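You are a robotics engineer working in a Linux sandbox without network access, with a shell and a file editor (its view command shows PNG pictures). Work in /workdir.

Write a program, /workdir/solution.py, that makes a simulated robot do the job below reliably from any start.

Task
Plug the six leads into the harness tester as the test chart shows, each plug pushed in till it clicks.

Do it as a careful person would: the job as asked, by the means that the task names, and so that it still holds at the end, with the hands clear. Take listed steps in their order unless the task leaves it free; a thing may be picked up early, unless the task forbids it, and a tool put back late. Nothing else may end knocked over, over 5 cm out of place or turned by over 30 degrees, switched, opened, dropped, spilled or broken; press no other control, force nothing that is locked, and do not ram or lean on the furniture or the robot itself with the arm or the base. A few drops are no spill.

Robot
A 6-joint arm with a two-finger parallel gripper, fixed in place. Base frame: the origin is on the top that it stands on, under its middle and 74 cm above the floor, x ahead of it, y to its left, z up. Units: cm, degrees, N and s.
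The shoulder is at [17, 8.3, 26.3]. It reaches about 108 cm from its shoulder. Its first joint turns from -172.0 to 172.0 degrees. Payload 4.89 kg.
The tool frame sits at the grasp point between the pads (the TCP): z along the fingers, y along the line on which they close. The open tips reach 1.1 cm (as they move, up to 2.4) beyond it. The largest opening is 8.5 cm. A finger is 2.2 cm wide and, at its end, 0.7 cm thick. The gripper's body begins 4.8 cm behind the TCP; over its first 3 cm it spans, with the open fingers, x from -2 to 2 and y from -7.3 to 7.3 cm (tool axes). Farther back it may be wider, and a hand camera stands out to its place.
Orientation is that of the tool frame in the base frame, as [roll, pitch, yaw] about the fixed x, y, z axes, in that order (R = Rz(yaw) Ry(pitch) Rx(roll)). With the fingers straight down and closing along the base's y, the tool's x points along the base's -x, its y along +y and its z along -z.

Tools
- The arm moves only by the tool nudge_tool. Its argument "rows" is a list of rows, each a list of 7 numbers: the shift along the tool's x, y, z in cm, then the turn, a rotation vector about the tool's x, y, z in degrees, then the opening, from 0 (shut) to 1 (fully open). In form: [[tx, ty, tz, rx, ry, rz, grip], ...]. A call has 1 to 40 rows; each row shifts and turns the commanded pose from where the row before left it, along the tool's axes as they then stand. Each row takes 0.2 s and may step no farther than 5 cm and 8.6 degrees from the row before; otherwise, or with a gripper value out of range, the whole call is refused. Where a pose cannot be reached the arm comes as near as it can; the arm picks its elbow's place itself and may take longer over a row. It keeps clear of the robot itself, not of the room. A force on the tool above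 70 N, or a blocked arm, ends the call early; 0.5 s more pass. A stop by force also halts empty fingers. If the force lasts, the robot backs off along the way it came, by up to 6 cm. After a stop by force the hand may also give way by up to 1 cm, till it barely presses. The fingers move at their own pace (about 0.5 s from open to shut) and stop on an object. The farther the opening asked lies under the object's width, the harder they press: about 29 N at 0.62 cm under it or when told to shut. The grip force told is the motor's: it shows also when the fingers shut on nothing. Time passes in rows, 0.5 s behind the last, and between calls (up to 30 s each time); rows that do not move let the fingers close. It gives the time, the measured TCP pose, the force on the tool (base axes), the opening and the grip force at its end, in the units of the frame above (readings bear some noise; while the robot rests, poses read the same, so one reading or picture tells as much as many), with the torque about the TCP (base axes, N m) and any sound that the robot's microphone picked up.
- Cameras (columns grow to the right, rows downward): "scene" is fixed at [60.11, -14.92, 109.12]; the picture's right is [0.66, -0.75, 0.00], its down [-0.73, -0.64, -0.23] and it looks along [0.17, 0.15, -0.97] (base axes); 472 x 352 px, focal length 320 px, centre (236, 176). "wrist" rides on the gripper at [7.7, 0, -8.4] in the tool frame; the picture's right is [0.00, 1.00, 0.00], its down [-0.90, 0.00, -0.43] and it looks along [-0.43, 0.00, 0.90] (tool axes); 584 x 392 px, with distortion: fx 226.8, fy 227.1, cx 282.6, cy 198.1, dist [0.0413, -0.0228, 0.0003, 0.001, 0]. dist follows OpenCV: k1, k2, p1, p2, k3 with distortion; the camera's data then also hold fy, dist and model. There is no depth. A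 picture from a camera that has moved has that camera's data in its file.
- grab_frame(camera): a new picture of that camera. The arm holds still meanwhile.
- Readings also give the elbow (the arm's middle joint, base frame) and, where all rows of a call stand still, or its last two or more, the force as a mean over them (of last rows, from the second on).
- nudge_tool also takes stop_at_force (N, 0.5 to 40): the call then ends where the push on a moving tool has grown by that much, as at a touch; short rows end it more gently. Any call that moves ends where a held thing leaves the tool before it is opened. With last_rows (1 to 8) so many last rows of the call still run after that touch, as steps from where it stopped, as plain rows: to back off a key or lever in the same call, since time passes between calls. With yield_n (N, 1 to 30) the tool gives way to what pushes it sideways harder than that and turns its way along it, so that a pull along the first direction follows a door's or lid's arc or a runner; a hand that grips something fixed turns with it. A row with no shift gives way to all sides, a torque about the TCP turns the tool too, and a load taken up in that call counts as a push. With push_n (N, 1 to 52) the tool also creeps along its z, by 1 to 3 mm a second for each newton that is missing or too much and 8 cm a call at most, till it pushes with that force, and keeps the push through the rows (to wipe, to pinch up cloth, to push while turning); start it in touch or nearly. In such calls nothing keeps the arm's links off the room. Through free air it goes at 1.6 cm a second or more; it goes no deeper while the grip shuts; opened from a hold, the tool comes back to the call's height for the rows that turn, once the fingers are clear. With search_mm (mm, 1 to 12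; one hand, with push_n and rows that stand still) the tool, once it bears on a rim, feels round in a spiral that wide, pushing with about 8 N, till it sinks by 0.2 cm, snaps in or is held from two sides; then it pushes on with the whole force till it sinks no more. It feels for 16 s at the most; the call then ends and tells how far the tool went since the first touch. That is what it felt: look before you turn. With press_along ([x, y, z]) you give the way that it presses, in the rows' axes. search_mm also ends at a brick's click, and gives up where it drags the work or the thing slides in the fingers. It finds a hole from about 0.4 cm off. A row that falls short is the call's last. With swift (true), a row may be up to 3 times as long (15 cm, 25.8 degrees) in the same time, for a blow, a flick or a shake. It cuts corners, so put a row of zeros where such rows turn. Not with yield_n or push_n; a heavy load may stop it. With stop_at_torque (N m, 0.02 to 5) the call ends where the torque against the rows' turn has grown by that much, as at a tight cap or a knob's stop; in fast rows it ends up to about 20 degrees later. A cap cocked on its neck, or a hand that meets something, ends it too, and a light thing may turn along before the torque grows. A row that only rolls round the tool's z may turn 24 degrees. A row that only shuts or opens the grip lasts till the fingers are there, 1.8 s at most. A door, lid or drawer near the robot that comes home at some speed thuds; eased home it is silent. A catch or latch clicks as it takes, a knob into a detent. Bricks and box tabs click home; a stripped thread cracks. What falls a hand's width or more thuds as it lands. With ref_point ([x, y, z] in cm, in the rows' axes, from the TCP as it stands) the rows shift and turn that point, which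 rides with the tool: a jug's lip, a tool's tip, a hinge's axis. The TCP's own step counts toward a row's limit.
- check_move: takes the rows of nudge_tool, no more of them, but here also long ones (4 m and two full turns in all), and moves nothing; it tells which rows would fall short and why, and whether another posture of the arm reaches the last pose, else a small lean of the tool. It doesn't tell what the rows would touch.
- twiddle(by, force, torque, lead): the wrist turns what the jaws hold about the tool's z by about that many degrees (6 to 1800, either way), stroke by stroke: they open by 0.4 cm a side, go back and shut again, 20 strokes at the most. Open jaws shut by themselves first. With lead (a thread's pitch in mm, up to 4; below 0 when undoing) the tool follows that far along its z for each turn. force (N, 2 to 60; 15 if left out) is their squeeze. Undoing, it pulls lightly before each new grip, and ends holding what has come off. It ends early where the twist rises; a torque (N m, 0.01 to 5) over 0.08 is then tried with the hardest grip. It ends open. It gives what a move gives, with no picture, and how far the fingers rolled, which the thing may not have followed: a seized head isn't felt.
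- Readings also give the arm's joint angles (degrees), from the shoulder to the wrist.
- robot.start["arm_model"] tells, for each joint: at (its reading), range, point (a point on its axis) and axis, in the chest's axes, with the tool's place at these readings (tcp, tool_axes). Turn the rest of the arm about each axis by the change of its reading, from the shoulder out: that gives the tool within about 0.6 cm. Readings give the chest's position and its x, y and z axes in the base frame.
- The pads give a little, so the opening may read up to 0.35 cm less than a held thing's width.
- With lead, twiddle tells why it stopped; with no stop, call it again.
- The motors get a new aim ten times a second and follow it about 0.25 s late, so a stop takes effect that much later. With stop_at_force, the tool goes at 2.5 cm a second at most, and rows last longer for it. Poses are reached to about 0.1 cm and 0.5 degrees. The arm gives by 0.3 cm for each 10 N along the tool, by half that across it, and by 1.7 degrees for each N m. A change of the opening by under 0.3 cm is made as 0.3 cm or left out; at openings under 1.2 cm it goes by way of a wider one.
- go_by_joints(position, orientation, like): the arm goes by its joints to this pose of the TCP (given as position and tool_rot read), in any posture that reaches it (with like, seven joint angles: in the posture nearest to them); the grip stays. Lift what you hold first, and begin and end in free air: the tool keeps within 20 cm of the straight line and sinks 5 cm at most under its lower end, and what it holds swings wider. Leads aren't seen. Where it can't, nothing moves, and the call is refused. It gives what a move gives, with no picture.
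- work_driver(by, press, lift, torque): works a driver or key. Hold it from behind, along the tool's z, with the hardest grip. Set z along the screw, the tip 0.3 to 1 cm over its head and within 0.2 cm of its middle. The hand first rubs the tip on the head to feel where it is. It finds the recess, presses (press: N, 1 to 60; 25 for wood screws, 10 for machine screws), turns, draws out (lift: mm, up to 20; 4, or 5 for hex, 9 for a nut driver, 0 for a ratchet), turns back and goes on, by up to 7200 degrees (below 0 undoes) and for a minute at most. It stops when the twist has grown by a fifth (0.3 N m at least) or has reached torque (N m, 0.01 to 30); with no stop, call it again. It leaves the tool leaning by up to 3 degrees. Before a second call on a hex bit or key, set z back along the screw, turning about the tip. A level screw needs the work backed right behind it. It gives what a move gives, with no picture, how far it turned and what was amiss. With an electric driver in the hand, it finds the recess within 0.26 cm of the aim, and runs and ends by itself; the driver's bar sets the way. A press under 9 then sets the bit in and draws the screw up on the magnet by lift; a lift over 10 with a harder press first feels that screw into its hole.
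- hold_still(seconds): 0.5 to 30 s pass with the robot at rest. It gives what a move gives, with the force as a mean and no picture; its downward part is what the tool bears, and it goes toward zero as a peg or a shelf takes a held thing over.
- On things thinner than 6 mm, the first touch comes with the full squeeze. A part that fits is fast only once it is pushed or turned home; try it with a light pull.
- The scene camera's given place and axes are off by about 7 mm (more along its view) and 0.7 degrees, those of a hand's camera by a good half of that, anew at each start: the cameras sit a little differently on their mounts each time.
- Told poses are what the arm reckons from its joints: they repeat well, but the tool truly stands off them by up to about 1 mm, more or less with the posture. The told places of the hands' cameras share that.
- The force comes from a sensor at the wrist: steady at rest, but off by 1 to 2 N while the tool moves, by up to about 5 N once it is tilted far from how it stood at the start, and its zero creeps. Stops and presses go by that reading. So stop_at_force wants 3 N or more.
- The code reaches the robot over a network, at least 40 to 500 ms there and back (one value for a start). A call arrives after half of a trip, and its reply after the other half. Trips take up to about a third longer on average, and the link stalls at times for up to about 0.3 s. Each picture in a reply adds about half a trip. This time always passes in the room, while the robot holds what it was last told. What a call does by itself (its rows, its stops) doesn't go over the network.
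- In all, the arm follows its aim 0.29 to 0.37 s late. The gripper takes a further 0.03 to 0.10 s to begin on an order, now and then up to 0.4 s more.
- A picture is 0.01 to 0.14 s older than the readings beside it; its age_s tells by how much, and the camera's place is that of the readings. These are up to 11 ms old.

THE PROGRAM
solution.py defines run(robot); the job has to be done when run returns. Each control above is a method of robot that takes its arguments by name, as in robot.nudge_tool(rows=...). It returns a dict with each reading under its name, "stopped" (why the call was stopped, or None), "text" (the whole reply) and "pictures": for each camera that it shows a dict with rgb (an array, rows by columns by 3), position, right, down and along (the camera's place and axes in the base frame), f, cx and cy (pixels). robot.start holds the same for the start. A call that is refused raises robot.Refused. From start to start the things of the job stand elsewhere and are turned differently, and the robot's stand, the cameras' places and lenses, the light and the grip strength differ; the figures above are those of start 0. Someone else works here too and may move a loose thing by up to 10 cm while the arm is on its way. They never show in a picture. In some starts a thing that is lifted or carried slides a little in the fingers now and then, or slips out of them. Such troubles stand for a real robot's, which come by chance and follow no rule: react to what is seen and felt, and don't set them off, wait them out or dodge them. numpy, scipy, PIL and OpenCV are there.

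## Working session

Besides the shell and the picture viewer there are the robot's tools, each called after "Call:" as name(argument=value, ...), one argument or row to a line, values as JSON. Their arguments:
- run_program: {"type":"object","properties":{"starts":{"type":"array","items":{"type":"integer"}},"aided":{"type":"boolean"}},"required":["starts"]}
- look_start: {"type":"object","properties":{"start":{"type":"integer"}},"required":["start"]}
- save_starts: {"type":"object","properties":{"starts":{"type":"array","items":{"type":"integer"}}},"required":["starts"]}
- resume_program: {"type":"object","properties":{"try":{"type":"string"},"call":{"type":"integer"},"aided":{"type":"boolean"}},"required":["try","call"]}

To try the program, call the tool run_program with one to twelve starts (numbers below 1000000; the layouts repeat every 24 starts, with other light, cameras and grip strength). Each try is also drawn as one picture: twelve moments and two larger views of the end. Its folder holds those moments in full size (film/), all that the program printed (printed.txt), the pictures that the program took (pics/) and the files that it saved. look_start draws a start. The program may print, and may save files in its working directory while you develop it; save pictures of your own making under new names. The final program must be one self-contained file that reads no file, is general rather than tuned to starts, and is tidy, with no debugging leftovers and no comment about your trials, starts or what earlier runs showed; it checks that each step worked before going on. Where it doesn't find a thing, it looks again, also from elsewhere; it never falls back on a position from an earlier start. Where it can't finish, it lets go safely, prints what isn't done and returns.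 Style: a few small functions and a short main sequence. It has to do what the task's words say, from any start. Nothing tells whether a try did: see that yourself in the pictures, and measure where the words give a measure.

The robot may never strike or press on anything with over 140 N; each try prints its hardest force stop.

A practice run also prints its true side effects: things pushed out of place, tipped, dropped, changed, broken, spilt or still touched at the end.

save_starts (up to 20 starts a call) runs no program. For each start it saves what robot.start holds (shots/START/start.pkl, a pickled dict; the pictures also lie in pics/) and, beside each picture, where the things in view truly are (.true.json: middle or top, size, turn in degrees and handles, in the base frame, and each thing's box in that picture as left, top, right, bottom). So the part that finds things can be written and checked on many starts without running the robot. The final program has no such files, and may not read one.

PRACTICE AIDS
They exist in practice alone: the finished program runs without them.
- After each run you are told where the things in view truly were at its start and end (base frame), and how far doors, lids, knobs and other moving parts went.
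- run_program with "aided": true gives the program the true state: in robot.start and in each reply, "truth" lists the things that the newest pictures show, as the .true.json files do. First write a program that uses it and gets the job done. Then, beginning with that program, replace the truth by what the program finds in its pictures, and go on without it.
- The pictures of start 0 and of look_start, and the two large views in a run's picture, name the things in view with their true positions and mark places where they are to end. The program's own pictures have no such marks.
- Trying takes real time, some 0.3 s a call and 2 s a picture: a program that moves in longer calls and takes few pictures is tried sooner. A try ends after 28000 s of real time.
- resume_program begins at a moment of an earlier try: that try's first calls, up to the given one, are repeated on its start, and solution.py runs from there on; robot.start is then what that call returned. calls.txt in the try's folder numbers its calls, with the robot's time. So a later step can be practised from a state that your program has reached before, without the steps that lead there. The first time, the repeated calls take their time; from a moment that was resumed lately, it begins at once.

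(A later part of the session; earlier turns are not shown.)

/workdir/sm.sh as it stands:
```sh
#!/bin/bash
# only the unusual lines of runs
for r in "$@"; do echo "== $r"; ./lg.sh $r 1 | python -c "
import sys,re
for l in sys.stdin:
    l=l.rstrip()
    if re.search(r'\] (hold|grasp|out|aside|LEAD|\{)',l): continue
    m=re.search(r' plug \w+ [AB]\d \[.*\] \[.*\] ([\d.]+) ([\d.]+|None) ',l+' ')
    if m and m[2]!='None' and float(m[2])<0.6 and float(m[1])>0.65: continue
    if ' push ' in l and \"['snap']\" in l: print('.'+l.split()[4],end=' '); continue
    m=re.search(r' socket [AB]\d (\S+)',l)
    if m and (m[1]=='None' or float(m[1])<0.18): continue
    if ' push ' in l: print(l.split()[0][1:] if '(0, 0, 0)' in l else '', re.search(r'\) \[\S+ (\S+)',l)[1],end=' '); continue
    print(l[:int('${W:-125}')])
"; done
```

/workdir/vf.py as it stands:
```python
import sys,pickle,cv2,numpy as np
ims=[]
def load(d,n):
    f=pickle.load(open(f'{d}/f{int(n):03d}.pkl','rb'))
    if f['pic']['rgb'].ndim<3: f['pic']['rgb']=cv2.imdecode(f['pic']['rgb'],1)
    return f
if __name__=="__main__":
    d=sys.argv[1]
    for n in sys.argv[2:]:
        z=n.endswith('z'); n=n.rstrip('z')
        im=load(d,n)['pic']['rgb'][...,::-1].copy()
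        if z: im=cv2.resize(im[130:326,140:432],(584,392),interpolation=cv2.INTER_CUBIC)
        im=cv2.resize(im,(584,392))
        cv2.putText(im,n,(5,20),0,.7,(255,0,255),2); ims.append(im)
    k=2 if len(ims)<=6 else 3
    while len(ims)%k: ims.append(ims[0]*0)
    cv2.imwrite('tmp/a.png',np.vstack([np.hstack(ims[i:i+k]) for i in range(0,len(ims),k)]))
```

Call:
run_program(
  starts=[312,321,323,325,328,331,333,320,327,335,329,322],
  aided=true,
)

```text
start 312: the program crashed; ended at 675 s after 296 calls; force stops 0; side effects: none; picture: runs/045_start312/film.png
truly, at the start (base frame, cm): red lead middle [87.7, 4.2, 0.3]; red plug middle [79.6, 13.5, 0.8], turned 27.0 degrees; red plug middle [84.5, 16.2, 0.8], turned 28.0 degrees; blue lead middle [45.6, -8.7, 0.3]; blue plug middle [44.7, 3.7, 0.8], turned -9.0 degrees; blue plug middle [50.3, 2.8, 0.8], turned -9.0 degrees; yellow lead middle [100.0, -0.8, 0.3]; yellow plug middle [102.4, 11.4, 0.8], turned -24.0 degrees; yellow plug middle [107.5, 9.1, 0.8], turned -24.0 degrees; white lead middle [62.9, -6.7, 0.3]; white plug middle [57.2, 4.3, 0.8], turned 14.0 degrees; white plug middle [62.7, 5.7, 0.8], turned 14.0 degrees; orange lead middle [68.0, 1.7, 0.3]; orange plug middle [67.0, 14.6, 0.8], turned -28.0 degrees; orange plug middle [72.0, 11.9, 0.8], turned -28.0 degrees; black lead middle [90.7, -3.2, 0.4]
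truly, at the end (base frame, cm): red lead middle [67.6, 10.1, 2.4]; red plug middle [51.5, 18.1, 4.6], turned 0.0 degrees; red plug middle [83.7, 18.1, 4.6], turned 0.0 degrees; blue lead middle [45.6, -8.7, 0.3]; yellow lead middle [73.6, 7.5, 2.5]; yellow plug middle [59.9, 18.1, 4.6], turned 0.0 degrees; yellow plug middle [91.5, 13.7, 1.2], turned -44.0 degrees; white lead middle [62.9, -9.8, 0.3]; white plug middle [61.1, 2.1, 0.8], turned -1.0 degrees; white plug middle [63.1, 2.3, 0.8], turned 7.0 degrees; orange lead middle [70.5, -12.7, 0.2]; orange plug middle [72.4, -2.2, 0.8], turned -20.0 degrees; black lead middle [79.9, 6.8, 2.2]; black plug middle [72.5, 18.1, 4.6], turned 0.0 degrees; black plug middle [87.9, 18.1, 4.6], turned 0.0 degrees; test chart middle [82.6, 44.8, 18.5], turned -1.0 degrees
Traceback (most recent call last):
  File "solution.py", line 1654, in run
    plug_all(bench)
    ~~~~~~~~^^^^^^^
  File "solution.py", line 1631, in plug_all
    if not all(plug_in(bench, colour) for _ in range(2) if bench.open_sockets(colour)):
           ~~~^^^^^^^^^^^^^^^^^^^^^^^^^^^^^^^^^^^^^^^^^^^^^^^^^^^^^^^^^^^^^^^^^^^^^^^^
  File "solution.py", line 1631, in <genexpr>
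    if not all(plug_in(bench, colour) for _ in range(2) if bench.open_sockets(colour)):
               ~~~~~~~^^^^^^^^^^^^^^^
  File "solution.py", line 1511, in plug_in
    grasp = plan_grasp(bench, plug, sights, socket)
  File "solution.py", line 963, in plan_grasp
    return next((grasp for grasp in sorted(options, key=lambda grasp: grasp.cost)
  File "solution.py", line 964, in <genexpr>
    if bench.can_take(grasp) and (not grasp.is_direct or any(ways_to_socket(bench, grasp, socket)))), None)
                                                         ~~~^^^^^^^^^^^^^^^^^^^^^^^^^^^^^^^^^^^^^^
  File "solution.py", line 934, in ways_to_socket
    arch = [raised(np.split(np.average([np.concatenate(pose) for pose in way[1:3]], 0, [1 - share, share]), 2), height)
           ~~~~~~~~~~~~~~~~~~~~~~~~~~~~~~~~~~~~~~~~~~~~~~~~~~~~~~~~~~~~~~~~~~~~~~~~~~~~~~~~~~~~~~~~~~~~~~~~~~~~~~~~~~~~
TypeError: can't multiply sequence by non-int of type 'numpy.bool'

start 321: the program crashed; ended at 544 s after 274 calls; force stops 0; side effects: ht yellow a is still touched; picture: runs/045_start321/film.png
truly, at the start (base frame, cm): red lead middle [83.5, -5.9, 0.4]; red plug middle [77.9, 5.2, 0.8], turned 15.0 degrees; red plug middle [83.3, 6.4, 0.8], turned 14.0 degrees; blue lead middle [45.7, -3.6, 0.3]; blue plug middle [41.2, 8.0, 0.8], turned 8.0 degrees; blue plug middle [46.7, 8.8, 0.8], turned 8.0 degrees; yellow lead middle [106.1, -3.9, 0.3]; white lead middle [63.4, -5.8, 0.3]; white plug middle [55.6, 3.8, 0.8], turned 26.0 degrees; white plug middle [60.6, 6.3, 0.8], turned 26.0 degrees; orange lead middle [75.4, 4.3, 0.5]; orange plug middle [72.3, 16.3, 0.8], turned -1.0 degrees; orange plug middle [77.9, 16.2, 0.8], turned -1.0 degrees; black lead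 middle [89.7, -3.9, 0.4]; black plug middle [89.6, 8.4, 0.8], turned -12.0 degrees
truly, at the end (base frame, cm): red lead middle [67.6, 10.0, 2.4]; blue lead middle [45.7, -3.6, 0.3]; blue plug middle [41.2, 8.0, 0.8], turned 8.0 degrees; blue plug middle [46.7, 8.8, 0.8], turned 8.0 degrees; yellow lead middle [101.9, -5.1, 0.4]; yellow plug middle [90.1, 4.2, 1.4], turned 33.0 degrees; yellow plug middle [110.7, 7.3, 0.8], turned -23.0 degrees; white lead middle [63.1, -9.8, 0.3]; white plug middle [56.6, 0.3, 0.8], turned 15.0 degrees; orange lead middle [85.0, 9.9, 5.1]; black lead middle [78.5, 10.0, 3.0]; black plug middle [89.2, 18.0, 1.8], turned -159.0 degrees; black plug middle [86.7, -1.4, 1.0], turned -59.0 degrees; test chart middle [75.9, 43.0, 18.5], turned 0.0 degrees
Traceback (most recent call last):
  File "solution.py", line 1654, in run
    plug_all(bench)
    ~~~~~~~~^^^^^^^
  File "solution.py", line 1631, in plug_all
    if not all(plug_in(bench, colour) for _ in range(2) if bench.open_sockets(colour)):
           ~~~^^^^^^^^^^^^^^^^^^^^^^^^^^^^^^^^^^^^^^^^^^^^^^^^^^^^^^^^^^^^^^^^^^^^^^^^
  File "solution.py", line 1631, in <genexpr>
    if not all(plug_in(bench, colour) for _ in range(2) if bench.open_sockets(colour)):
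               ~~~~~~~^^^^^^^^^^^^^^^
  File "solution.py", line 1516, in plug_in
    insert(bench, grasp, sights, socket)
    ~~~~~~^^^^^^^^^^^^^^^^^^^^^^^^^^^^^^
  File "solution.py", line 1341, in insert
    carry(bench, grasp, socket)
    ~~~~~^^^^^^^^^^^^^^^^^^^^^^
  File "solution.py", line 1286, in carry
    for way in ways_to_socket(bench, grasp, socket):
               ~~~~~~~~~~~~~~^^^^^^^^^^^^^^^^^^^^^^
  File "solution.py", line 934, in ways_to_socket
    arch = [raised(np.split(np.average([np.concatenate(pose) for pose in way[1:3]], 0, [1 - share, share]), 2), height)
           ~~~~~~~~~~~~~~~~~~~~~~~~~~~~~~~~~~~~~~~~~~~~~~~~~~~~~~~~~~~~~~~~~~~~~~~~~~~~~~~~~~~~~~~~~~~~~~~~~~~~~~~~~~~~
TypeError: can't multiply sequence by non-int of type 'numpy.bool'

start 323: the program crashed; ended at 536 s after 244 calls; force stops 0; side effects: none; picture: runs/045_start323/film.png
truly, at the start (base frame, cm): red lead middle [82.1, 2.3, 0.3]; red plug middle [81.0, 14.6, 0.8], turned -8.0 degrees; red plug middle [86.5, 13.8, 0.8], turned -8.0 degrees; blue lead middle [40.4, 0.8, 0.3]; blue plug middle [39.3, 13.2, 0.8], turned -8.0 degrees; blue plug middle [44.8, 12.4, 0.8], turned -8.0 degrees; yellow lead middle [99.4, -7.0, 0.5]; yellow plug middle [103.2, 4.4, 0.8], turned -38.0 degrees; yellow plug middle [109.0, 1.6, 0.8], turned -33.0 degrees; white lead middle [56.0, -1.6, 0.3]; white plug middle [52.6, 10.3, 0.8], turned 3.0 degrees; white plug middle [58.2, 10.6, 0.8], turned 3.0 degrees; orange lead middle [69.2, 0.4, 0.3]; orange plug middle [65.6, 12.3, 0.8], turned 4.0 degrees; orange plug middle [71.2, 12.6, 0.8], turned 4.0 degrees; black lead middle [98.4, -7.6, 0.5]
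truly, at the end (base frame, cm): red lead middle [67.6, 10.0, 2.4]; red plug middle [51.5, 18.1, 4.6], turned 0.0 degrees; red plug middle [83.7, 18.1, 4.6], turned 0.0 degrees; blue lead middle [40.4, 0.8, 0.3]; blue plug middle [39.3, 13.2, 0.8], turned -8.0 degrees; blue plug middle [44.8, 12.4, 0.8], turned -8.0 degrees; yellow lead middle [76.3, 10.0, 2.5]; yellow plug middle [59.9, 18.1, 4.6], turned 0.0 degrees; yellow plug middle [92.1, 18.1, 4.6], turned 0.0 degrees; white lead middle [56.0, -8.0, 0.3]; white plug middle [52.6, 3.8, 0.8], turned 2.0 degrees; white plug middle [58.4, 4.2, 0.8], turned 2.0 degrees; orange lead middle [84.5, 10.1, 2.4]; orange plug middle [68.3, 18.1, 4.6], turned 0.0 degrees; orange plug middle [100.5, 18.1, 4.6], turned 0.0 degrees; black lead middle [79.0, 7.2, 0.9]
Traceback (most recent call last):
  File "solution.py", line 1654, in run
    plug_all(bench)
    ~~~~~~~~^^^^^^^
  File "solution.py", line 1631, in plug_all
    if not all(plug_in(bench, colour) for _ in range(2) if bench.open_sockets(colour)):
           ~~~^^^^^^^^^^^^^^^^^^^^^^^^^^^^^^^^^^^^^^^^^^^^^^^^^^^^^^^^^^^^^^^^^^^^^^^^
  File "solution.py", line 1631, in <genexpr>
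    if not all(plug_in(bench, colour) for _ in range(2) if bench.open_sockets(colour)):
               ~~~~~~~^^^^^^^^^^^^^^^
  File "solution.py", line 1511, in plug_in
    grasp = plan_grasp(bench, plug, sights, socket)
  File "solution.py", line 963, in plan_grasp
    return next((grasp for grasp in sorted(options, key=lambda grasp: grasp.cost)
  File "solution.py", line 964, in <genexpr>
    if bench.can_take(grasp) and (not grasp.is_direct or any(ways_to_socket(bench, grasp, socket)))), None)
                                                         ~~~^^^^^^^^^^^^^^^^^^^^^^^^^^^^^^^^^^^^^^
  File "solution.py", line 934, in ways_to_socket
    arch = [raised(np.split(np.average([np.concatenate(pose) for pose in way[1:3]], 0, [1 - share, share]), 2), height)
           ~~~~~~~~~~~~~~~~~~~~~~~~~~~~~~~~~~~~~~~~~~~~~~~~~~~~~~~~~~~~~~~~~~~~~~~~~~~~~~~~~~~~~~~~~~~~~~~~~~~~~~~~~~~~
TypeError: can't multiply sequence by non-int of type 'numpy.bool'

start 325: the program crashed; ended at 429 s after 174 calls; force stops 0; side effects: none; picture: runs/045_start325/film.png
truly, at the start (base frame, cm): red lead middle [82.9, -3.8, 0.4]; red plug middle [78.4, 7.8, 0.8], turned 9.0 degrees; red plug middle [84.2, 8.6, 0.8], turned 6.0 degrees; blue lead middle [50.9, -7.7, 0.3]; blue plug middle [45.9, 3.7, 0.8], turned 10.0 degrees; blue plug middle [51.4, 4.7, 0.8], turned 10.0 degrees; yellow lead middle [100.5, -2.5, 0.3]; yellow plug middle [107.7, 7.7, 0.8], turned -22.0 degrees; white lead middle [61.8, 4.8, 0.3]; white plug middle [56.2, 15.9, 0.8], turned 14.0 degrees; white plug middle [61.6, 17.1, 0.8], turned 14.0 degrees; orange lead middle [79.8, 2.5, 0.3]; orange plug middle [72.8, 12.5, 0.8], turned 21.0 degrees; orange plug middle [77.9, 14.8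, 0.8], turned 22.0 degrees; black lead middle [85.7, 3.2, 0.5]; black plug middle [84.1, 15.1, 0.8], turned -2.0 degrees
truly, at the end (base frame, cm): red lead middle [82.0, -4.3, 0.5]; red plug middle [79.3, 9.0, 1.0], turned -1.0 degrees; red plug middle [90.7, 5.3, 0.8], turned -22.0 degrees; blue lead middle [50.9, -7.7, 0.3]; blue plug middle [45.9, 3.7, 0.8], turned 10.0 degrees; blue plug middle [51.4, 4.7, 0.8], turned 10.0 degrees; yellow lead middle [100.5, -2.5, 0.3]; white lead middle [62.3, -11.2, 0.3]; white plug middle [58.0, 0.4, 0.8], turned 7.0 degrees; white plug middle [63.9, 1.2, 0.8], turned 6.0 degrees; orange lead middle [83.9, 9.9, 2.8]; orange plug middle [68.3, 18.1, 4.6], turned 0.0 degrees; black lead middle [82.9, 7.9, 2.3]; black plug middle [72.5, 18.1, 4.6], turned 0.0 degrees; black plug middle [87.9, 18.1, 4.6], turned 0.0 degrees; test chart middle [80.0, 42.7, 18.5], turned 0.0 degrees
Traceback (most recent call last):
  File "solution.py", line 1654, in run
    plug_all(bench)
    ~~~~~~~~^^^^^^^
  File "solution.py", line 1631, in plug_all
    if not all(plug_in(bench, colour) for _ in range(2) if bench.open_sockets(colour)):
           ~~~^^^^^^^^^^^^^^^^^^^^^^^^^^^^^^^^^^^^^^^^^^^^^^^^^^^^^^^^^^^^^^^^^^^^^^^^
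  File "solution.py", line 1631, in <genexpr>
    if not all(plug_in(bench, colour) for _ in range(2) if bench.open_sockets(colour)):
               ~~~~~~~^^^^^^^^^^^^^^^
  File "solution.py", line 1511, in plug_in
    grasp = plan_grasp(bench, plug, sights, socket)
  File "solution.py", line 963, in plan_grasp
    return next((grasp for grasp in sorted(options, key=lambda grasp: grasp.cost)
  File "solution.py", line 964, in <genexpr>
    if bench.can_take(grasp) and (not grasp.is_direct or any(ways_to_socket(bench, grasp, socket)))), None)
                                                         ~~~^^^^^^^^^^^^^^^^^^^^^^^^^^^^^^^^^^^^^^
  File "solution.py", line 934, in ways_to_socket
    arch = [raised(np.split(np.average([np.concatenate(pose) for pose in way[1:3]], 0, [1 - share, share]), 2), height)
           ~~~~~~~~~~~~~~~~~~~~~~~~~~~~~~~~~~~~~~~~~~~~~~~~~~~~~~~~~~~~~~~~~~~~~~~~~~~~~~~~~~~~~~~~~~~~~~~~~~~~~~~~~~~~
TypeError: can't multiply sequence by non-int of type 'numpy.bool'

start 328: the program crashed; ended at 1124 s after 469 calls; force stops 0; side effects: none; picture: runs/045_start328/film.png
truly, at the start (base frame, cm): red lead middle [88.7, 2.4, 0.3]; red plug middle [79.4, 10.7, 0.8], turned 35.0 degrees; red plug middle [84.0, 13.9, 0.8], turned 35.0 degrees; blue lead middle [36.8, -1.6, 0.3]; blue plug middle [41.0, 10.1, 0.8], turned -33.0 degrees; blue plug middle [45.7, 7.1, 0.8], turned -33.0 degrees; yellow lead middle [105.6, -2.9, 0.3]; yellow plug middle [102.8, 9.2, 0.8], turned 0.0 degrees; yellow plug middle [108.4, 9.2, 0.8], turned 0.0 degrees; white lead middle [54.0, 4.5, 0.3]; white plug middle [56.5, 16.6, 0.8], turned -25.0 degrees; white plug middle [61.6, 14.3, 0.8], turned -25.0 degrees; orange lead middle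 [70.1, -2.1, 0.3]; orange plug middle [66.6, 9.8, 0.8], turned 3.0 degrees; orange plug middle [72.2, 10.1, 0.8], turned 3.0 degrees; black lead middle [99.2, 3.7, 0.3]
truly, at the end (base frame, cm): red lead middle [67.6, 10.0, 2.5]; red plug middle [51.5, 18.1, 4.6], turned 0.0 degrees; red plug middle [83.7, 18.1, 4.7], turned 0.0 degrees; blue lead middle [67.7, 7.7, 2.4]; blue plug middle [55.7, 18.1, 4.6], turned 0.0 degrees; blue plug middle [79.5, 18.0, 4.5], turned 0.0 degrees; yellow lead middle [94.7, -6.4, 0.3]; yellow plug middle [88.2, 3.4, 0.8], turned 20.0 degrees; yellow plug middle [90.2, 5.3, 0.8], turned 29.0 degrees; white lead middle [80.2, 9.8, 3.1]; white plug middle [64.1, 18.1, 4.7], turned 0.0 degrees; white plug middle [96.3, 18.1, 4.6], turned 0.0 degrees; orange lead middle [84.4, 9.7, 3.1]; orange plug middle [68.3, 18.1, 4.6], turned 0.0 degrees; orange plug middle [100.5, 18.1, 4.6], turned 0.0 degrees; black lead middle [79.0, 7.0, 2.0]
Traceback (most recent call last):
  File "solution.py", line 1654, in run
    plug_all(bench)
    ~~~~~~~~^^^^^^^
  File "solution.py", line 1631, in plug_all
    if not all(plug_in(bench, colour) for _ in range(2) if bench.open_sockets(colour)):
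           ~~~^^^^^^^^^^^^^^^^^^^^^^^^^^^^^^^^^^^^^^^^^^^^^^^^^^^^^^^^^^^^^^^^^^^^^^^^
  File "solution.py", line 1631, in <genexpr>
    if not all(plug_in(bench, colour) for _ in range(2) if bench.open_sockets(colour)):
               ~~~~~~~^^^^^^^^^^^^^^^
  File "solution.py", line 1511, in plug_in
    grasp = plan_grasp(bench, plug, sights, socket)
  File "solution.py", line 963, in plan_grasp
    return next((grasp for grasp in sorted(options, key=lambda grasp: grasp.cost)
  File "solution.py", line 964, in <genexpr>
    if bench.can_take(grasp) and (not grasp.is_direct or any(ways_to_socket(bench, grasp, socket)))), None)
                                                         ~~~^^^^^^^^^^^^^^^^^^^^^^^^^^^^^^^^^^^^^^
  File "solution.py", line 934, in ways_to_socket
    arch = [raised(np.split(np.average([np.concatenate(pose) for pose in way[1:3]], 0, [1 - share, share]), 2), height)
           ~~~~~~~~~~~~~~~~~~~~~~~~~~~~~~~~~~~~~~~~~~~~~~~~~~~~~~~~~~~~~~~~~~~~~~~~~~~~~~~~~~~~~~~~~~~~~~~~~~~~~~~~~~~~
TypeError: can't multiply sequence by non-int of type 'numpy.bool'

start 331: the program crashed; ended at 775 s after 299 calls; force stops 0; side effects: none; picture: runs/045_start331/film.png
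truly, at the start (base frame, cm): red lead middle [30.4, 59.6, 0.3]; red plug middle [18.9, 55.0, 0.8], turned 99.0 degrees; red plug middle [18.0, 60.5, 0.8], turned 99.0 degrees; blue lead middle [41.7, 16.7, 0.4]; blue plug middle [29.4, 17.7, 0.8], turned 72.0 degrees; blue plug middle [31.0, 23.1, 0.9], turned 72.0 degrees; yellow lead middle [34.8, 88.1, 0.3]; yellow plug middle [24.4, 81.4, 0.8], turned 110.0 degrees; yellow plug middle [22.5, 86.7, 0.8], turned 110.0 degrees; white lead middle [29.9, 23.0, 0.3]; white plug middle [17.6, 21.7, 0.8], turned 83.0 degrees; white plug middle [18.3, 27.2, 0.8], turned 83.0 degrees; orange lead middle [40.0, 47.7, 0.3]; orange plug middle [27.9, 45.1, 0.8], turned 89.0 degrees; orange plug middle [28.0, 50.7, 0.8], turned 89.0 degrees; black lead middle [34.0, 67.7, 0.3]
truly, at the end (base frame, cm): red lead middle [45.5, 59.8, 0.3]; red plug middle [33.6, 56.8, 0.8], turned 93.0 degrees; red plug middle [33.2, 62.1, 0.8], turned 92.0 degrees; blue lead middle [41.7, 16.7, 0.4]; blue plug middle [29.4, 17.7, 0.8], turned 72.0 degrees; blue plug middle [31.0, 23.1, 0.9], turned 72.0 degrees; yellow lead middle [23.6, 51.2, 2.6]; yellow plug middle [16.9, 67.1, 4.7], turned 90.0 degrees; yellow plug middle [16.9, 34.9, 4.6], turned 90.0 degrees; white lead middle [29.9, 23.0, 0.3]; white plug middle [17.6, 21.7, 0.8], turned 83.0 degrees; white plug middle [18.3, 27.2, 0.8], turned 83.0 degrees; orange lead middle [43.8, 47.8, 0.3]; orange plug middle [32.9, 43.0, 0.8], turned 90.0 degrees; orange plug middle [30.7, 52.6, 0.8], turned 77.0 degrees; black lead middle [48.0, 66.1, 0.1]
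Traceback (most recent call last):
  File "solution.py", line 1654, in run
    plug_all(bench)
    ~~~~~~~~^^^^^^^
  File "solution.py", line 1631, in plug_all
    if not all(plug_in(bench, colour) for _ in range(2) if bench.open_sockets(colour)):
           ~~~^^^^^^^^^^^^^^^^^^^^^^^^^^^^^^^^^^^^^^^^^^^^^^^^^^^^^^^^^^^^^^^^^^^^^^^^
  File "solution.py", line 1631, in <genexpr>
    if not all(plug_in(bench, colour) for _ in range(2) if bench.open_sockets(colour)):
               ~~~~~~~^^^^^^^^^^^^^^^
  File "solution.py", line 1511, in plug_in
    grasp = plan_grasp(bench, plug, sights, socket)
  File "solution.py", line 963, in plan_grasp
    return next((grasp for grasp in sorted(options, key=lambda grasp: grasp.cost)
  File "solution.py", line 964, in <genexpr>
    if bench.can_take(grasp) and (not grasp.is_direct or any(ways_to_socket(bench, grasp, socket)))), None)
                                                         ~~~^^^^^^^^^^^^^^^^^^^^^^^^^^^^^^^^^^^^^^
  File "solution.py", line 934, in ways_to_socket
    arch = [raised(np.split(np.average([np.concatenate(pose) for pose in way[1:3]], 0, [1 - share, share]), 2), height)
           ~~~~~~~~~~~~~~~~~~~~~~~~~~~~~~~~~~~~~~~~~~~~~~~~~~~~~~~~~~~~~~~~~~~~~~~~~~~~~~~~~~~~~~~~~~~~~~~~~~~~~~~~~~~~
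TypeError: can't multiply sequence by non-int of type 'numpy.bool'

start 333: the program crashed; ended at 953 s after 361 calls; force stops 0; side effects: none; picture: runs/045_start333/film.png
truly, at the start (base frame, cm): red lead middle [34.8, 58.7, 0.3]; red plug middle [23.0, 55.1, 0.8], turned 94.0 degrees; red plug middle [22.6, 60.7, 0.8], turned 94.0 degrees; blue lead middle [46.5, 20.2, 0.3]; blue plug middle [34.4, 17.9, 0.8], turned 88.0 degrees; blue plug middle [34.6, 23.5, 0.8], turned 88.0 degrees; yellow lead middle [32.1, 84.1, 0.6]; yellow plug middle [19.7, 85.3, 0.8], turned 70.0 degrees; yellow plug middle [21.6, 90.6, 0.8], turned 72.0 degrees; white lead middle [33.8, 27.7, 0.3]; white plug middle [21.2, 26.5, 0.8], turned 78.0 degrees; white plug middle [22.4, 32.0, 0.8], turned 78.0 degrees; orange lead middle [32.5, 45.5, 0.3]; orange plug middle [20.4, 42.6, 0.8], turned 91.0 degrees; orange plug middle [20.4, 48.2, 0.8], turned 91.0 degrees; black lead middle [32.4, 80.0, 0.3]
truly, at the end (base frame, cm): red lead middle [25.1, 42.6, 2.8]; red plug middle [16.9, 58.7, 4.6], turned 90.0 degrees; blue lead middle [27.2, 42.7, 2.5]; blue plug middle [16.9, 54.5, 4.6], turned 90.0 degrees; yellow lead middle [24.9, 51.1, 2.3]; yellow plug middle [16.9, 34.9, 4.6], turned 90.0 degrees; yellow plug middle [16.9, 67.1, 4.6], turned 90.0 degrees; white lead middle [25.0, 55.2, 2.6]; white plug middle [16.9, 39.1, 4.6], turned 90.0 degrees; white plug middle [16.9, 71.3, 4.6], turned 90.0 degrees; orange lead middle [25.1, 59.4, 2.7]; orange plug middle [16.9, 43.3, 4.6], turned 90.0 degrees; orange plug middle [16.9, 75.5, 4.6], turned 90.0 degrees; black lead middle [40.0, 75.8, 0.3]; black plug middle [29.0, 71.8, 0.8], turned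 94.0 degrees; black plug middle [27.2, 75.7, 0.8], turned 100.0 degrees
Traceback (most recent call last):
  File "solution.py", line 1654, in run
    plug_all(bench)
    ~~~~~~~~^^^^^^^
  File "solution.py", line 1631, in plug_all
    if not all(plug_in(bench, colour) for _ in range(2) if bench.open_sockets(colour)):
           ~~~^^^^^^^^^^^^^^^^^^^^^^^^^^^^^^^^^^^^^^^^^^^^^^^^^^^^^^^^^^^^^^^^^^^^^^^^
  File "solution.py", line 1631, in <genexpr>
    if not all(plug_in(bench, colour) for _ in range(2) if bench.open_sockets(colour)):
               ~~~~~~~^^^^^^^^^^^^^^^
  File "solution.py", line 1511, in plug_in
    grasp = plan_grasp(bench, plug, sights, socket)
  File "solution.py", line 963, in plan_grasp
    return next((grasp for grasp in sorted(options, key=lambda grasp: grasp.cost)
  File "solution.py", line 964, in <genexpr>
    if bench.can_take(grasp) and (not grasp.is_direct or any(ways_to_socket(bench, grasp, socket)))), None)
                                                         ~~~^^^^^^^^^^^^^^^^^^^^^^^^^^^^^^^^^^^^^^
  File "solution.py", line 934, in ways_to_socket
    arch = [raised(np.split(np.average([np.concatenate(pose) for pose in way[1:3]], 0, [1 - share, share]), 2), height)
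           ~~~~~~~~~~~~~~~~~~~~~~~~~~~~~~~~~~~~~~~~~~~~~~~~~~~~~~~~~~~~~~~~~~~~~~~~~~~~~~~~~~~~~~~~~~~~~~~~~~~~~~~~~~~~
TypeError: can't multiply sequence by non-int of type 'numpy.bool'

start 320: the program ran to its end; ended at 1124 s after 467 calls; force stops 0; side effects: none; picture: runs/045_start320/film.png
truly, at the start (base frame, cm): red lead middle [51.8, -3.5, 0.4]; red plug middle [46.1, -14.5, 0.8], turned 139.0 degrees; red plug middle [41.9, -10.9, 0.8], turned 139.0 degrees; blue lead middle [73.7, -41.4, 0.3]; blue plug middle [70.6, -53.4, 0.8], turned 152.0 degrees; yellow lead middle [41.2, 20.7, 0.3]; yellow plug middle [36.9, 9.1, 0.8], turned 146.0 degrees; yellow plug middle [32.2, 12.2, 0.8], turned 146.0 degrees; white lead middle [74.4, -12.7, 0.4]; white plug middle [71.9, -24.8, 0.8], turned 155.0 degrees; white plug middle [66.8, -22.5, 0.9], turned 157.0 degrees; orange lead middle [62.7, -18.9, 0.3]; orange plug middle [52.6, -26.2, 0.8], turned 113.0 degrees; orange plug middle [50.4, -21.1, 0.8], turned 113.0 degrees; black lead middle [51.4, 1.1, 0.4]; black plug middle [39.5, -3.8, 0.8], turned 103.0 degrees
truly, at the end (base frame, cm): red lead middle [58.2, -22.9, 2.5]; red plug middle [63.9, -40.0, 4.6], turned 135.0 degrees; red plug middle [41.1, -17.3, 4.6], turned 135.0 degrees; blue lead middle [60.1, -22.6, 2.3]; blue plug middle [61.0, -37.1, 4.6], turned 135.0 degrees; blue plug middle [44.1, -20.3, 4.6], turned 135.0 degrees; yellow lead middle [52.3, -16.9, 2.3]; yellow plug middle [58.0, -34.1, 4.6], turned 135.0 degrees; yellow plug middle [35.2, -11.4, 4.6], turned 135.0 degrees; white lead middle [49.4, -14.1, 2.4]; white plug middle [55.0, -31.1, 4.6], turned 135.0 degrees; white plug middle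 [32.2, -8.4, 4.6], turned 135.0 degrees; orange lead middle [46.3, -11.2, 2.2]; orange plug middle [52.1, -28.2, 4.6], turned 135.0 degrees; orange plug middle [29.3, -5.4, 4.6], turned 135.0 degrees; black lead middle [51.4, -18.2, 4.1]
All twelve plugs have clicked in and sit as the chart shows.

start 327: the program crashed; ended at 468 s after 206 calls; force stops 0; side effects: none; picture: runs/045_start327/film.png
truly, at the start (base frame, cm): red lead middle [85.0, 1.0, 0.3]; red plug middle [80.5, 12.6, 0.8], turned 8.0 degrees; red plug middle [86.0, 13.4, 0.8], turned 8.0 degrees; blue lead middle [36.8, -1.7, 0.3]; blue plug middle [40.1, 10.2, 0.8], turned -29.0 degrees; blue plug middle [45.0, 7.5, 0.8], turned -29.0 degrees; yellow lead middle [105.4, 1.5, 0.4]; yellow plug middle [104.9, 13.9, 0.9], turned -8.0 degrees; white lead middle [52.7, 0.7, 0.3]; white plug middle [52.8, 13.1, 0.8], turned -13.0 degrees; white plug middle [58.2, 11.8, 0.8], turned -13.0 degrees; orange lead middle [67.0, 1.7, 0.3]; orange plug middle [65.5, 14.0, 0.8], turned -6.0 degrees; orange plug middle [71.1, 13.4, 0.8], turned -6.0 degrees; black lead middle [100.9, 3.5, 0.5]; black plug middle [91.5, 11.6, 0.8], turned 35.0 degrees
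truly, at the end (base frame, cm): red lead middle [67.5, 12.3, 4.0]; red plug middle [51.5, 18.1, 4.6], turned 0.0 degrees; red plug middle [83.7, 18.1, 4.6], turned 180.0 degrees; blue lead middle [36.8, -1.7, 0.3]; blue plug middle [40.1, 10.2, 0.8], turned -29.0 degrees; blue plug middle [45.0, 7.5, 0.8], turned -29.0 degrees; yellow lead middle [87.7, -0.4, 0.6]; yellow plug middle [94.1, 12.0, 1.0], turned -38.0 degrees; yellow plug middle [99.6, 2.5, 0.8], turned -52.0 degrees; white lead middle [52.9, -6.7, 0.3]; white plug middle [52.1, 6.4, 0.8], turned -7.0 degrees; white plug middle [57.8, 3.9, 0.8], turned -7.0 degrees; orange lead middle [67.1, -9.3, 0.3]; orange plug middle [65.0, 3.1, 0.8], turned -3.0 degrees; orange plug middle [70.9, 2.5, 0.8], turned -4.0 degrees; black lead middle [81.4, 6.9, 2.3]
Traceback (most recent call last):
  File "solution.py", line 1654, in run
    plug_all(bench)
    ~~~~~~~~^^^^^^^
  File "solution.py", line 1631, in plug_all
    if not all(plug_in(bench, colour) for _ in range(2) if bench.open_sockets(colour)):
           ~~~^^^^^^^^^^^^^^^^^^^^^^^^^^^^^^^^^^^^^^^^^^^^^^^^^^^^^^^^^^^^^^^^^^^^^^^^
  File "solution.py", line 1631, in <genexpr>
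    if not all(plug_in(bench, colour) for _ in range(2) if bench.open_sockets(colour)):
               ~~~~~~~^^^^^^^^^^^^^^^
  File "solution.py", line 1511, in plug_in
    grasp = plan_grasp(bench, plug, sights, socket)
  File "solution.py", line 963, in plan_grasp
    return next((grasp for grasp in sorted(options, key=lambda grasp: grasp.cost)
  File "solution.py", line 964, in <genexpr>
    if bench.can_take(grasp) and (not grasp.is_direct or any(ways_to_socket(bench, grasp, socket)))), None)
                                                         ~~~^^^^^^^^^^^^^^^^^^^^^^^^^^^^^^^^^^^^^^
  File "solution.py", line 934, in ways_to_socket
    arch = [raised(np.split(np.average([np.concatenate(pose) for pose in way[1:3]], 0, [1 - share, share]), 2), height)
           ~~~~~~~~~~~~~~~~~~~~~~~~~~~~~~~~~~~~~~~~~~~~~~~~~~~~~~~~~~~~~~~~~~~~~~~~~~~~~~~~~~~~~~~~~~~~~~~~~~~~~~~~~~~~
TypeError: can't multiply sequence by non-int of type 'numpy.bool'

start 335: the program ran to its end; ended at 1107 s after 451 calls; force stops 0; side effects: none; picture: runs/045_start335/film.png
truly, at the start (base frame, cm): red lead middle [78.7, 1.8, 0.3]; red plug middle [79.9, 14.1, 0.8], turned -19.0 degrees; red plug middle [85.2, 12.3, 0.8], turned -19.0 degrees; blue lead middle [42.0, -10.7, 0.3]; blue plug middle [45.3, 1.3, 0.8], turned -28.0 degrees; blue plug middle [50.2, -1.4, 0.8], turned -28.0 degrees; yellow lead middle [105.0, 1.1, 0.3]; yellow plug middle [101.9, 13.1, 0.8], turned 1.0 degrees; yellow plug middle [107.5, 13.3, 0.8], turned 1.0 degrees; white lead middle [59.1, -0.7, 0.3]; white plug middle [51.2, 9.1, 0.8], turned 28.0 degrees; white plug middle [56.4, 11.2, 0.8], turned 23.0 degrees; orange lead middle [69.7, -5.7, 0.3]; orange plug middle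 [69.9, 6.4, 0.8], turned -14.0 degrees; orange plug middle [74.7, 5.8, 0.8], turned -15.0 degrees; black lead middle [95.1, -4.9, 0.3]
truly, at the end (base frame, cm): red lead middle [67.6, 10.1, 2.4]; red plug middle [51.5, 18.1, 4.6], turned 0.0 degrees; red plug middle [83.7, 18.1, 4.6], turned 0.0 degrees; blue lead middle [67.8, 7.7, 2.5]; blue plug middle [55.7, 18.1, 4.6], turned 0.0 degrees; blue plug middle [79.5, 18.1, 4.6], turned 0.0 degrees; yellow lead middle [76.0, 9.9, 2.5]; yellow plug middle [59.9, 18.1, 4.6], turned 0.0 degrees; yellow plug middle [92.1, 18.1, 4.6], turned 0.0 degrees; white lead middle [80.2, 9.8, 3.2]; white plug middle [64.1, 18.1, 4.6], turned 0.0 degrees; white plug middle [96.3, 18.1, 4.6], turned 0.0 degrees; orange lead middle [84.4, 9.7, 3.2]; orange plug middle [68.3, 18.1, 4.6], turned 0.0 degrees; orange plug middle [100.5, 18.1, 4.6], turned 0.0 degrees; black lead middle [80.3, 6.7, 2.1]
All twelve plugs have clicked in and sit as the chart shows.

start 329: the program crashed; ended at 1286 s after 530 calls; force stops 0; side effects: none; picture: runs/045_start329/film.png
truly, at the start (base frame, cm): red lead middle [86.1, 0.7, 0.3]; red plug middle [78.4, 9.7, 0.8], turned 35.0 degrees; red plug middle [82.9, 13.0, 0.8], turned 36.0 degrees; blue lead middle [43.4, 2.9, 0.3]; blue plug middle [39.7, 14.7, 0.8], turned 4.0 degrees; blue plug middle [45.3, 15.1, 0.8], turned 4.0 degrees; yellow lead middle [102.2, -14.0, 0.0]; yellow plug middle [101.2, -2.4, 0.9], turned -14.0 degrees; yellow plug middle [106.0, -1.9, 0.8], turned -4.0 degrees; white lead middle [62.1, -4.4, 0.3]; white plug middle [57.4, 7.0, 0.8], turned 9.0 degrees; white plug middle [62.9, 7.9, 0.8], turned 9.0 degrees; orange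 lead middle [71.0, 3.7, 0.3]; orange plug middle [65.7, 15.0, 0.8], turned 12.0 degrees; orange plug middle [71.2, 16.1, 0.8], turned 12.0 degrees; black lead middle [95.2, -5.1, 0.5]
truly, at the end (base frame, cm): red lead middle [67.5, 10.0, 2.6]; red plug middle [51.5, 18.1, 4.6], turned 0.0 degrees; blue lead middle [67.6, 7.8, 2.3]; yellow lead middle [76.1, 9.7, 2.8]; white lead middle [80.1, 10.1, 2.2]; orange lead middle [84.4, 10.0, 2.3]; black lead middle [92.5, 6.5, 0.9]; black plug middle [81.2, 4.5, 0.8], turned 84.0 degrees; black plug middle [80.0, 9.2, 1.1], turned 80.0 degrees
Traceback (most recent call last):
  File "solution.py", line 1654, in run
    plug_all(bench)
    ~~~~~~~~^^^^^^^
  File "solution.py", line 1631, in plug_all
    if not all(plug_in(bench, colour) for _ in range(2) if bench.open_sockets(colour)):
           ~~~^^^^^^^^^^^^^^^^^^^^^^^^^^^^^^^^^^^^^^^^^^^^^^^^^^^^^^^^^^^^^^^^^^^^^^^^
  File "solution.py", line 1631, in <genexpr>
    if not all(plug_in(bench, colour) for _ in range(2) if bench.open_sockets(colour)):
               ~~~~~~~^^^^^^^^^^^^^^^
  File "solution.py", line 1511, in plug_in
    grasp = plan_grasp(bench, plug, sights, socket)
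  File "solution.py", line 963, in plan_grasp
    return next((grasp for grasp in sorted(options, key=lambda grasp: grasp.cost)
  File "solution.py", line 964, in <genexpr>
    if bench.can_take(grasp) and (not grasp.is_direct or any(ways_to_socket(bench, grasp, socket)))), None)
                                                         ~~~^^^^^^^^^^^^^^^^^^^^^^^^^^^^^^^^^^^^^^
  File "solution.py", line 934, in ways_to_socket
    arch = [raised(np.split(np.average([np.concatenate(pose) for pose in way[1:3]], 0, [1 - share, share]), 2), height)
           ~~~~~~~~~~~~~~~~~~~~~~~~~~~~~~~~~~~~~~~~~~~~~~~~~~~~~~~~~~~~~~~~~~~~~~~~~~~~~~~~~~~~~~~~~~~~~~~~~~~~~~~~~~~~
TypeError: can't multiply sequence by non-int of type 'numpy.bool'

start 322: the program crashed; ended at 606 s after 242 calls; force stops 0; side effects: none; picture: runs/045_start322/film.png
truly, at the start (base frame, cm): red lead middle [74.7, 4.6, 0.4]; red plug middle [77.8, 16.6, 0.8], turned -26.0 degrees; red plug middle [82.7, 14.1, 0.8], turned -28.0 degrees; blue lead middle [44.6, 2.7, 0.3]; blue plug middle [42.6, 15.0, 0.8], turned -4.0 degrees; blue plug middle [48.2, 14.6, 0.8], turned -4.0 degrees; yellow lead middle [102.3, -2.5, 0.3]; white lead middle [58.7, -4.3, 0.3]; white plug middle [53.3, 6.8, 0.8], turned 13.0 degrees; white plug middle [58.7, 8.1, 0.8], turned 13.0 degrees; orange lead middle [76.6, -4.4, 0.4]; orange plug middle [70.1, 6.5, 0.8], turned 21.0 degrees; orange plug middle [72.8, 6.5, 1.2], turned 36.0 degrees; black lead middle [92.1, -2.8, 0.3]
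truly, at the end (base frame, cm): red lead middle [67.6, 9.9, 2.5]; red plug middle [51.5, 18.1, 4.6], turned 1.0 degrees; red plug middle [83.7, 18.1, 4.6], turned 0.0 degrees; blue lead middle [44.2, -1.8, 0.3]; blue plug middle [41.7, 9.9, 0.8], turned -4.0 degrees; blue plug middle [47.6, 10.5, 0.8], turned -5.0 degrees; yellow lead middle [102.3, -2.5, 0.3]; white lead middle [64.2, -4.4, 0.3]; white plug middle [51.6, 1.8, 0.8], turned 43.0 degrees; white plug middle [65.6, 9.8, 0.8], turned 9.0 degrees; orange lead middle [84.4, 9.9, 2.7]; orange plug middle [68.3, 18.1, 4.5], turned 0.0 degrees; black lead middle [93.4, -14.0, 0.0]; test chart middle [70.6, 42.3, 18.5], turned -1.0 degrees
Traceback (most recent call last):
  File "solution.py", line 1654, in run
    plug_all(bench)
    ~~~~~~~~^^^^^^^
  File "solution.py", line 1631, in plug_all
    if not all(plug_in(bench, colour) for _ in range(2) if bench.open_sockets(colour)):
           ~~~^^^^^^^^^^^^^^^^^^^^^^^^^^^^^^^^^^^^^^^^^^^^^^^^^^^^^^^^^^^^^^^^^^^^^^^^
  File "solution.py", line 1631, in <genexpr>
    if not all(plug_in(bench, colour) for _ in range(2) if bench.open_sockets(colour)):
               ~~~~~~~^^^^^^^^^^^^^^^
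  File "solution.py", line 1511, in plug_in
    grasp = plan_grasp(bench, plug, sights, socket)
  File "solution.py", line 963, in plan_grasp
    return next((grasp for grasp in sorted(options, key=lambda grasp: grasp.cost)
  File "solution.py", line 964, in <genexpr>
    if bench.can_take(grasp) and (not grasp.is_direct or any(ways_to_socket(bench, grasp, socket)))), None)
                                                         ~~~^^^^^^^^^^^^^^^^^^^^^^^^^^^^^^^^^^^^^^
  File "solution.py", line 934, in ways_to_socket
    arch = [raised(np.split(np.average([np.concatenate(pose) for pose in way[1:3]], 0, [1 - share, share]), 2), height)
           ~~~~~~~~~~~~~~~~~~~~~~~~~~~~~~~~~~~~~~~~~~~~~~~~~~~~~~~~~~~~~~~~~~~~~~~~~~~~~~~~~~~~~~~~~~~~~~~~~~~~~~~~~~~~
TypeError: can't multiply sequence by non-int of type 'numpy.bool'
```

```bash
cd /workdir; cat sn.sh; cat vg.py
```

```text
#!/bin/bash
# short unusual log
W=${W:-112} ./sm.sh "$@" | sed 's/ T\[.*//; s/\[c[0-9]* f\([0-9]*\) t[0-9]*\]/f\1/; s/TROUBLE the /!/; s/TROUBLE /!/; s/ is between the fingers.*/ between/; s/ plug is not in its place.*/ misplaced/; s/ plug is not between.*/ missed/; s/\.\([] ]\)/\1/g' | grep -v 'tamp B6 \[\] p' | grep -v ' pinch 0.[23]'
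import sys,cv2,numpy as np
from vf import load
ims=[]
for a in sys.argv[1:]:
    r,ns=a.split(':')
    for n in ns.split(','):
        z=n.endswith('z'); im=load('runs/'+r,n.rstrip('z'))['pic']['rgb'][...,::-1].copy()
        if z: im=cv2.resize(im[130:326,140:432],(584,392),interpolation=cv2.INTER_CUBIC)
        im=cv2.resize(im,(584,392))[:330]; cv2.putText(im,r+':'+n,(5,20),0,.6,(255,0,255),2); ims.append(im)
k=2 if len(ims)<=4 else 3
while len(ims)%k: ims.append(ims[0]*0)
cv2.imwrite('tmp/a.png',np.vstack([np.hstack(ims[i:i+k]) for i in range(0,len(ims),k)]))
```

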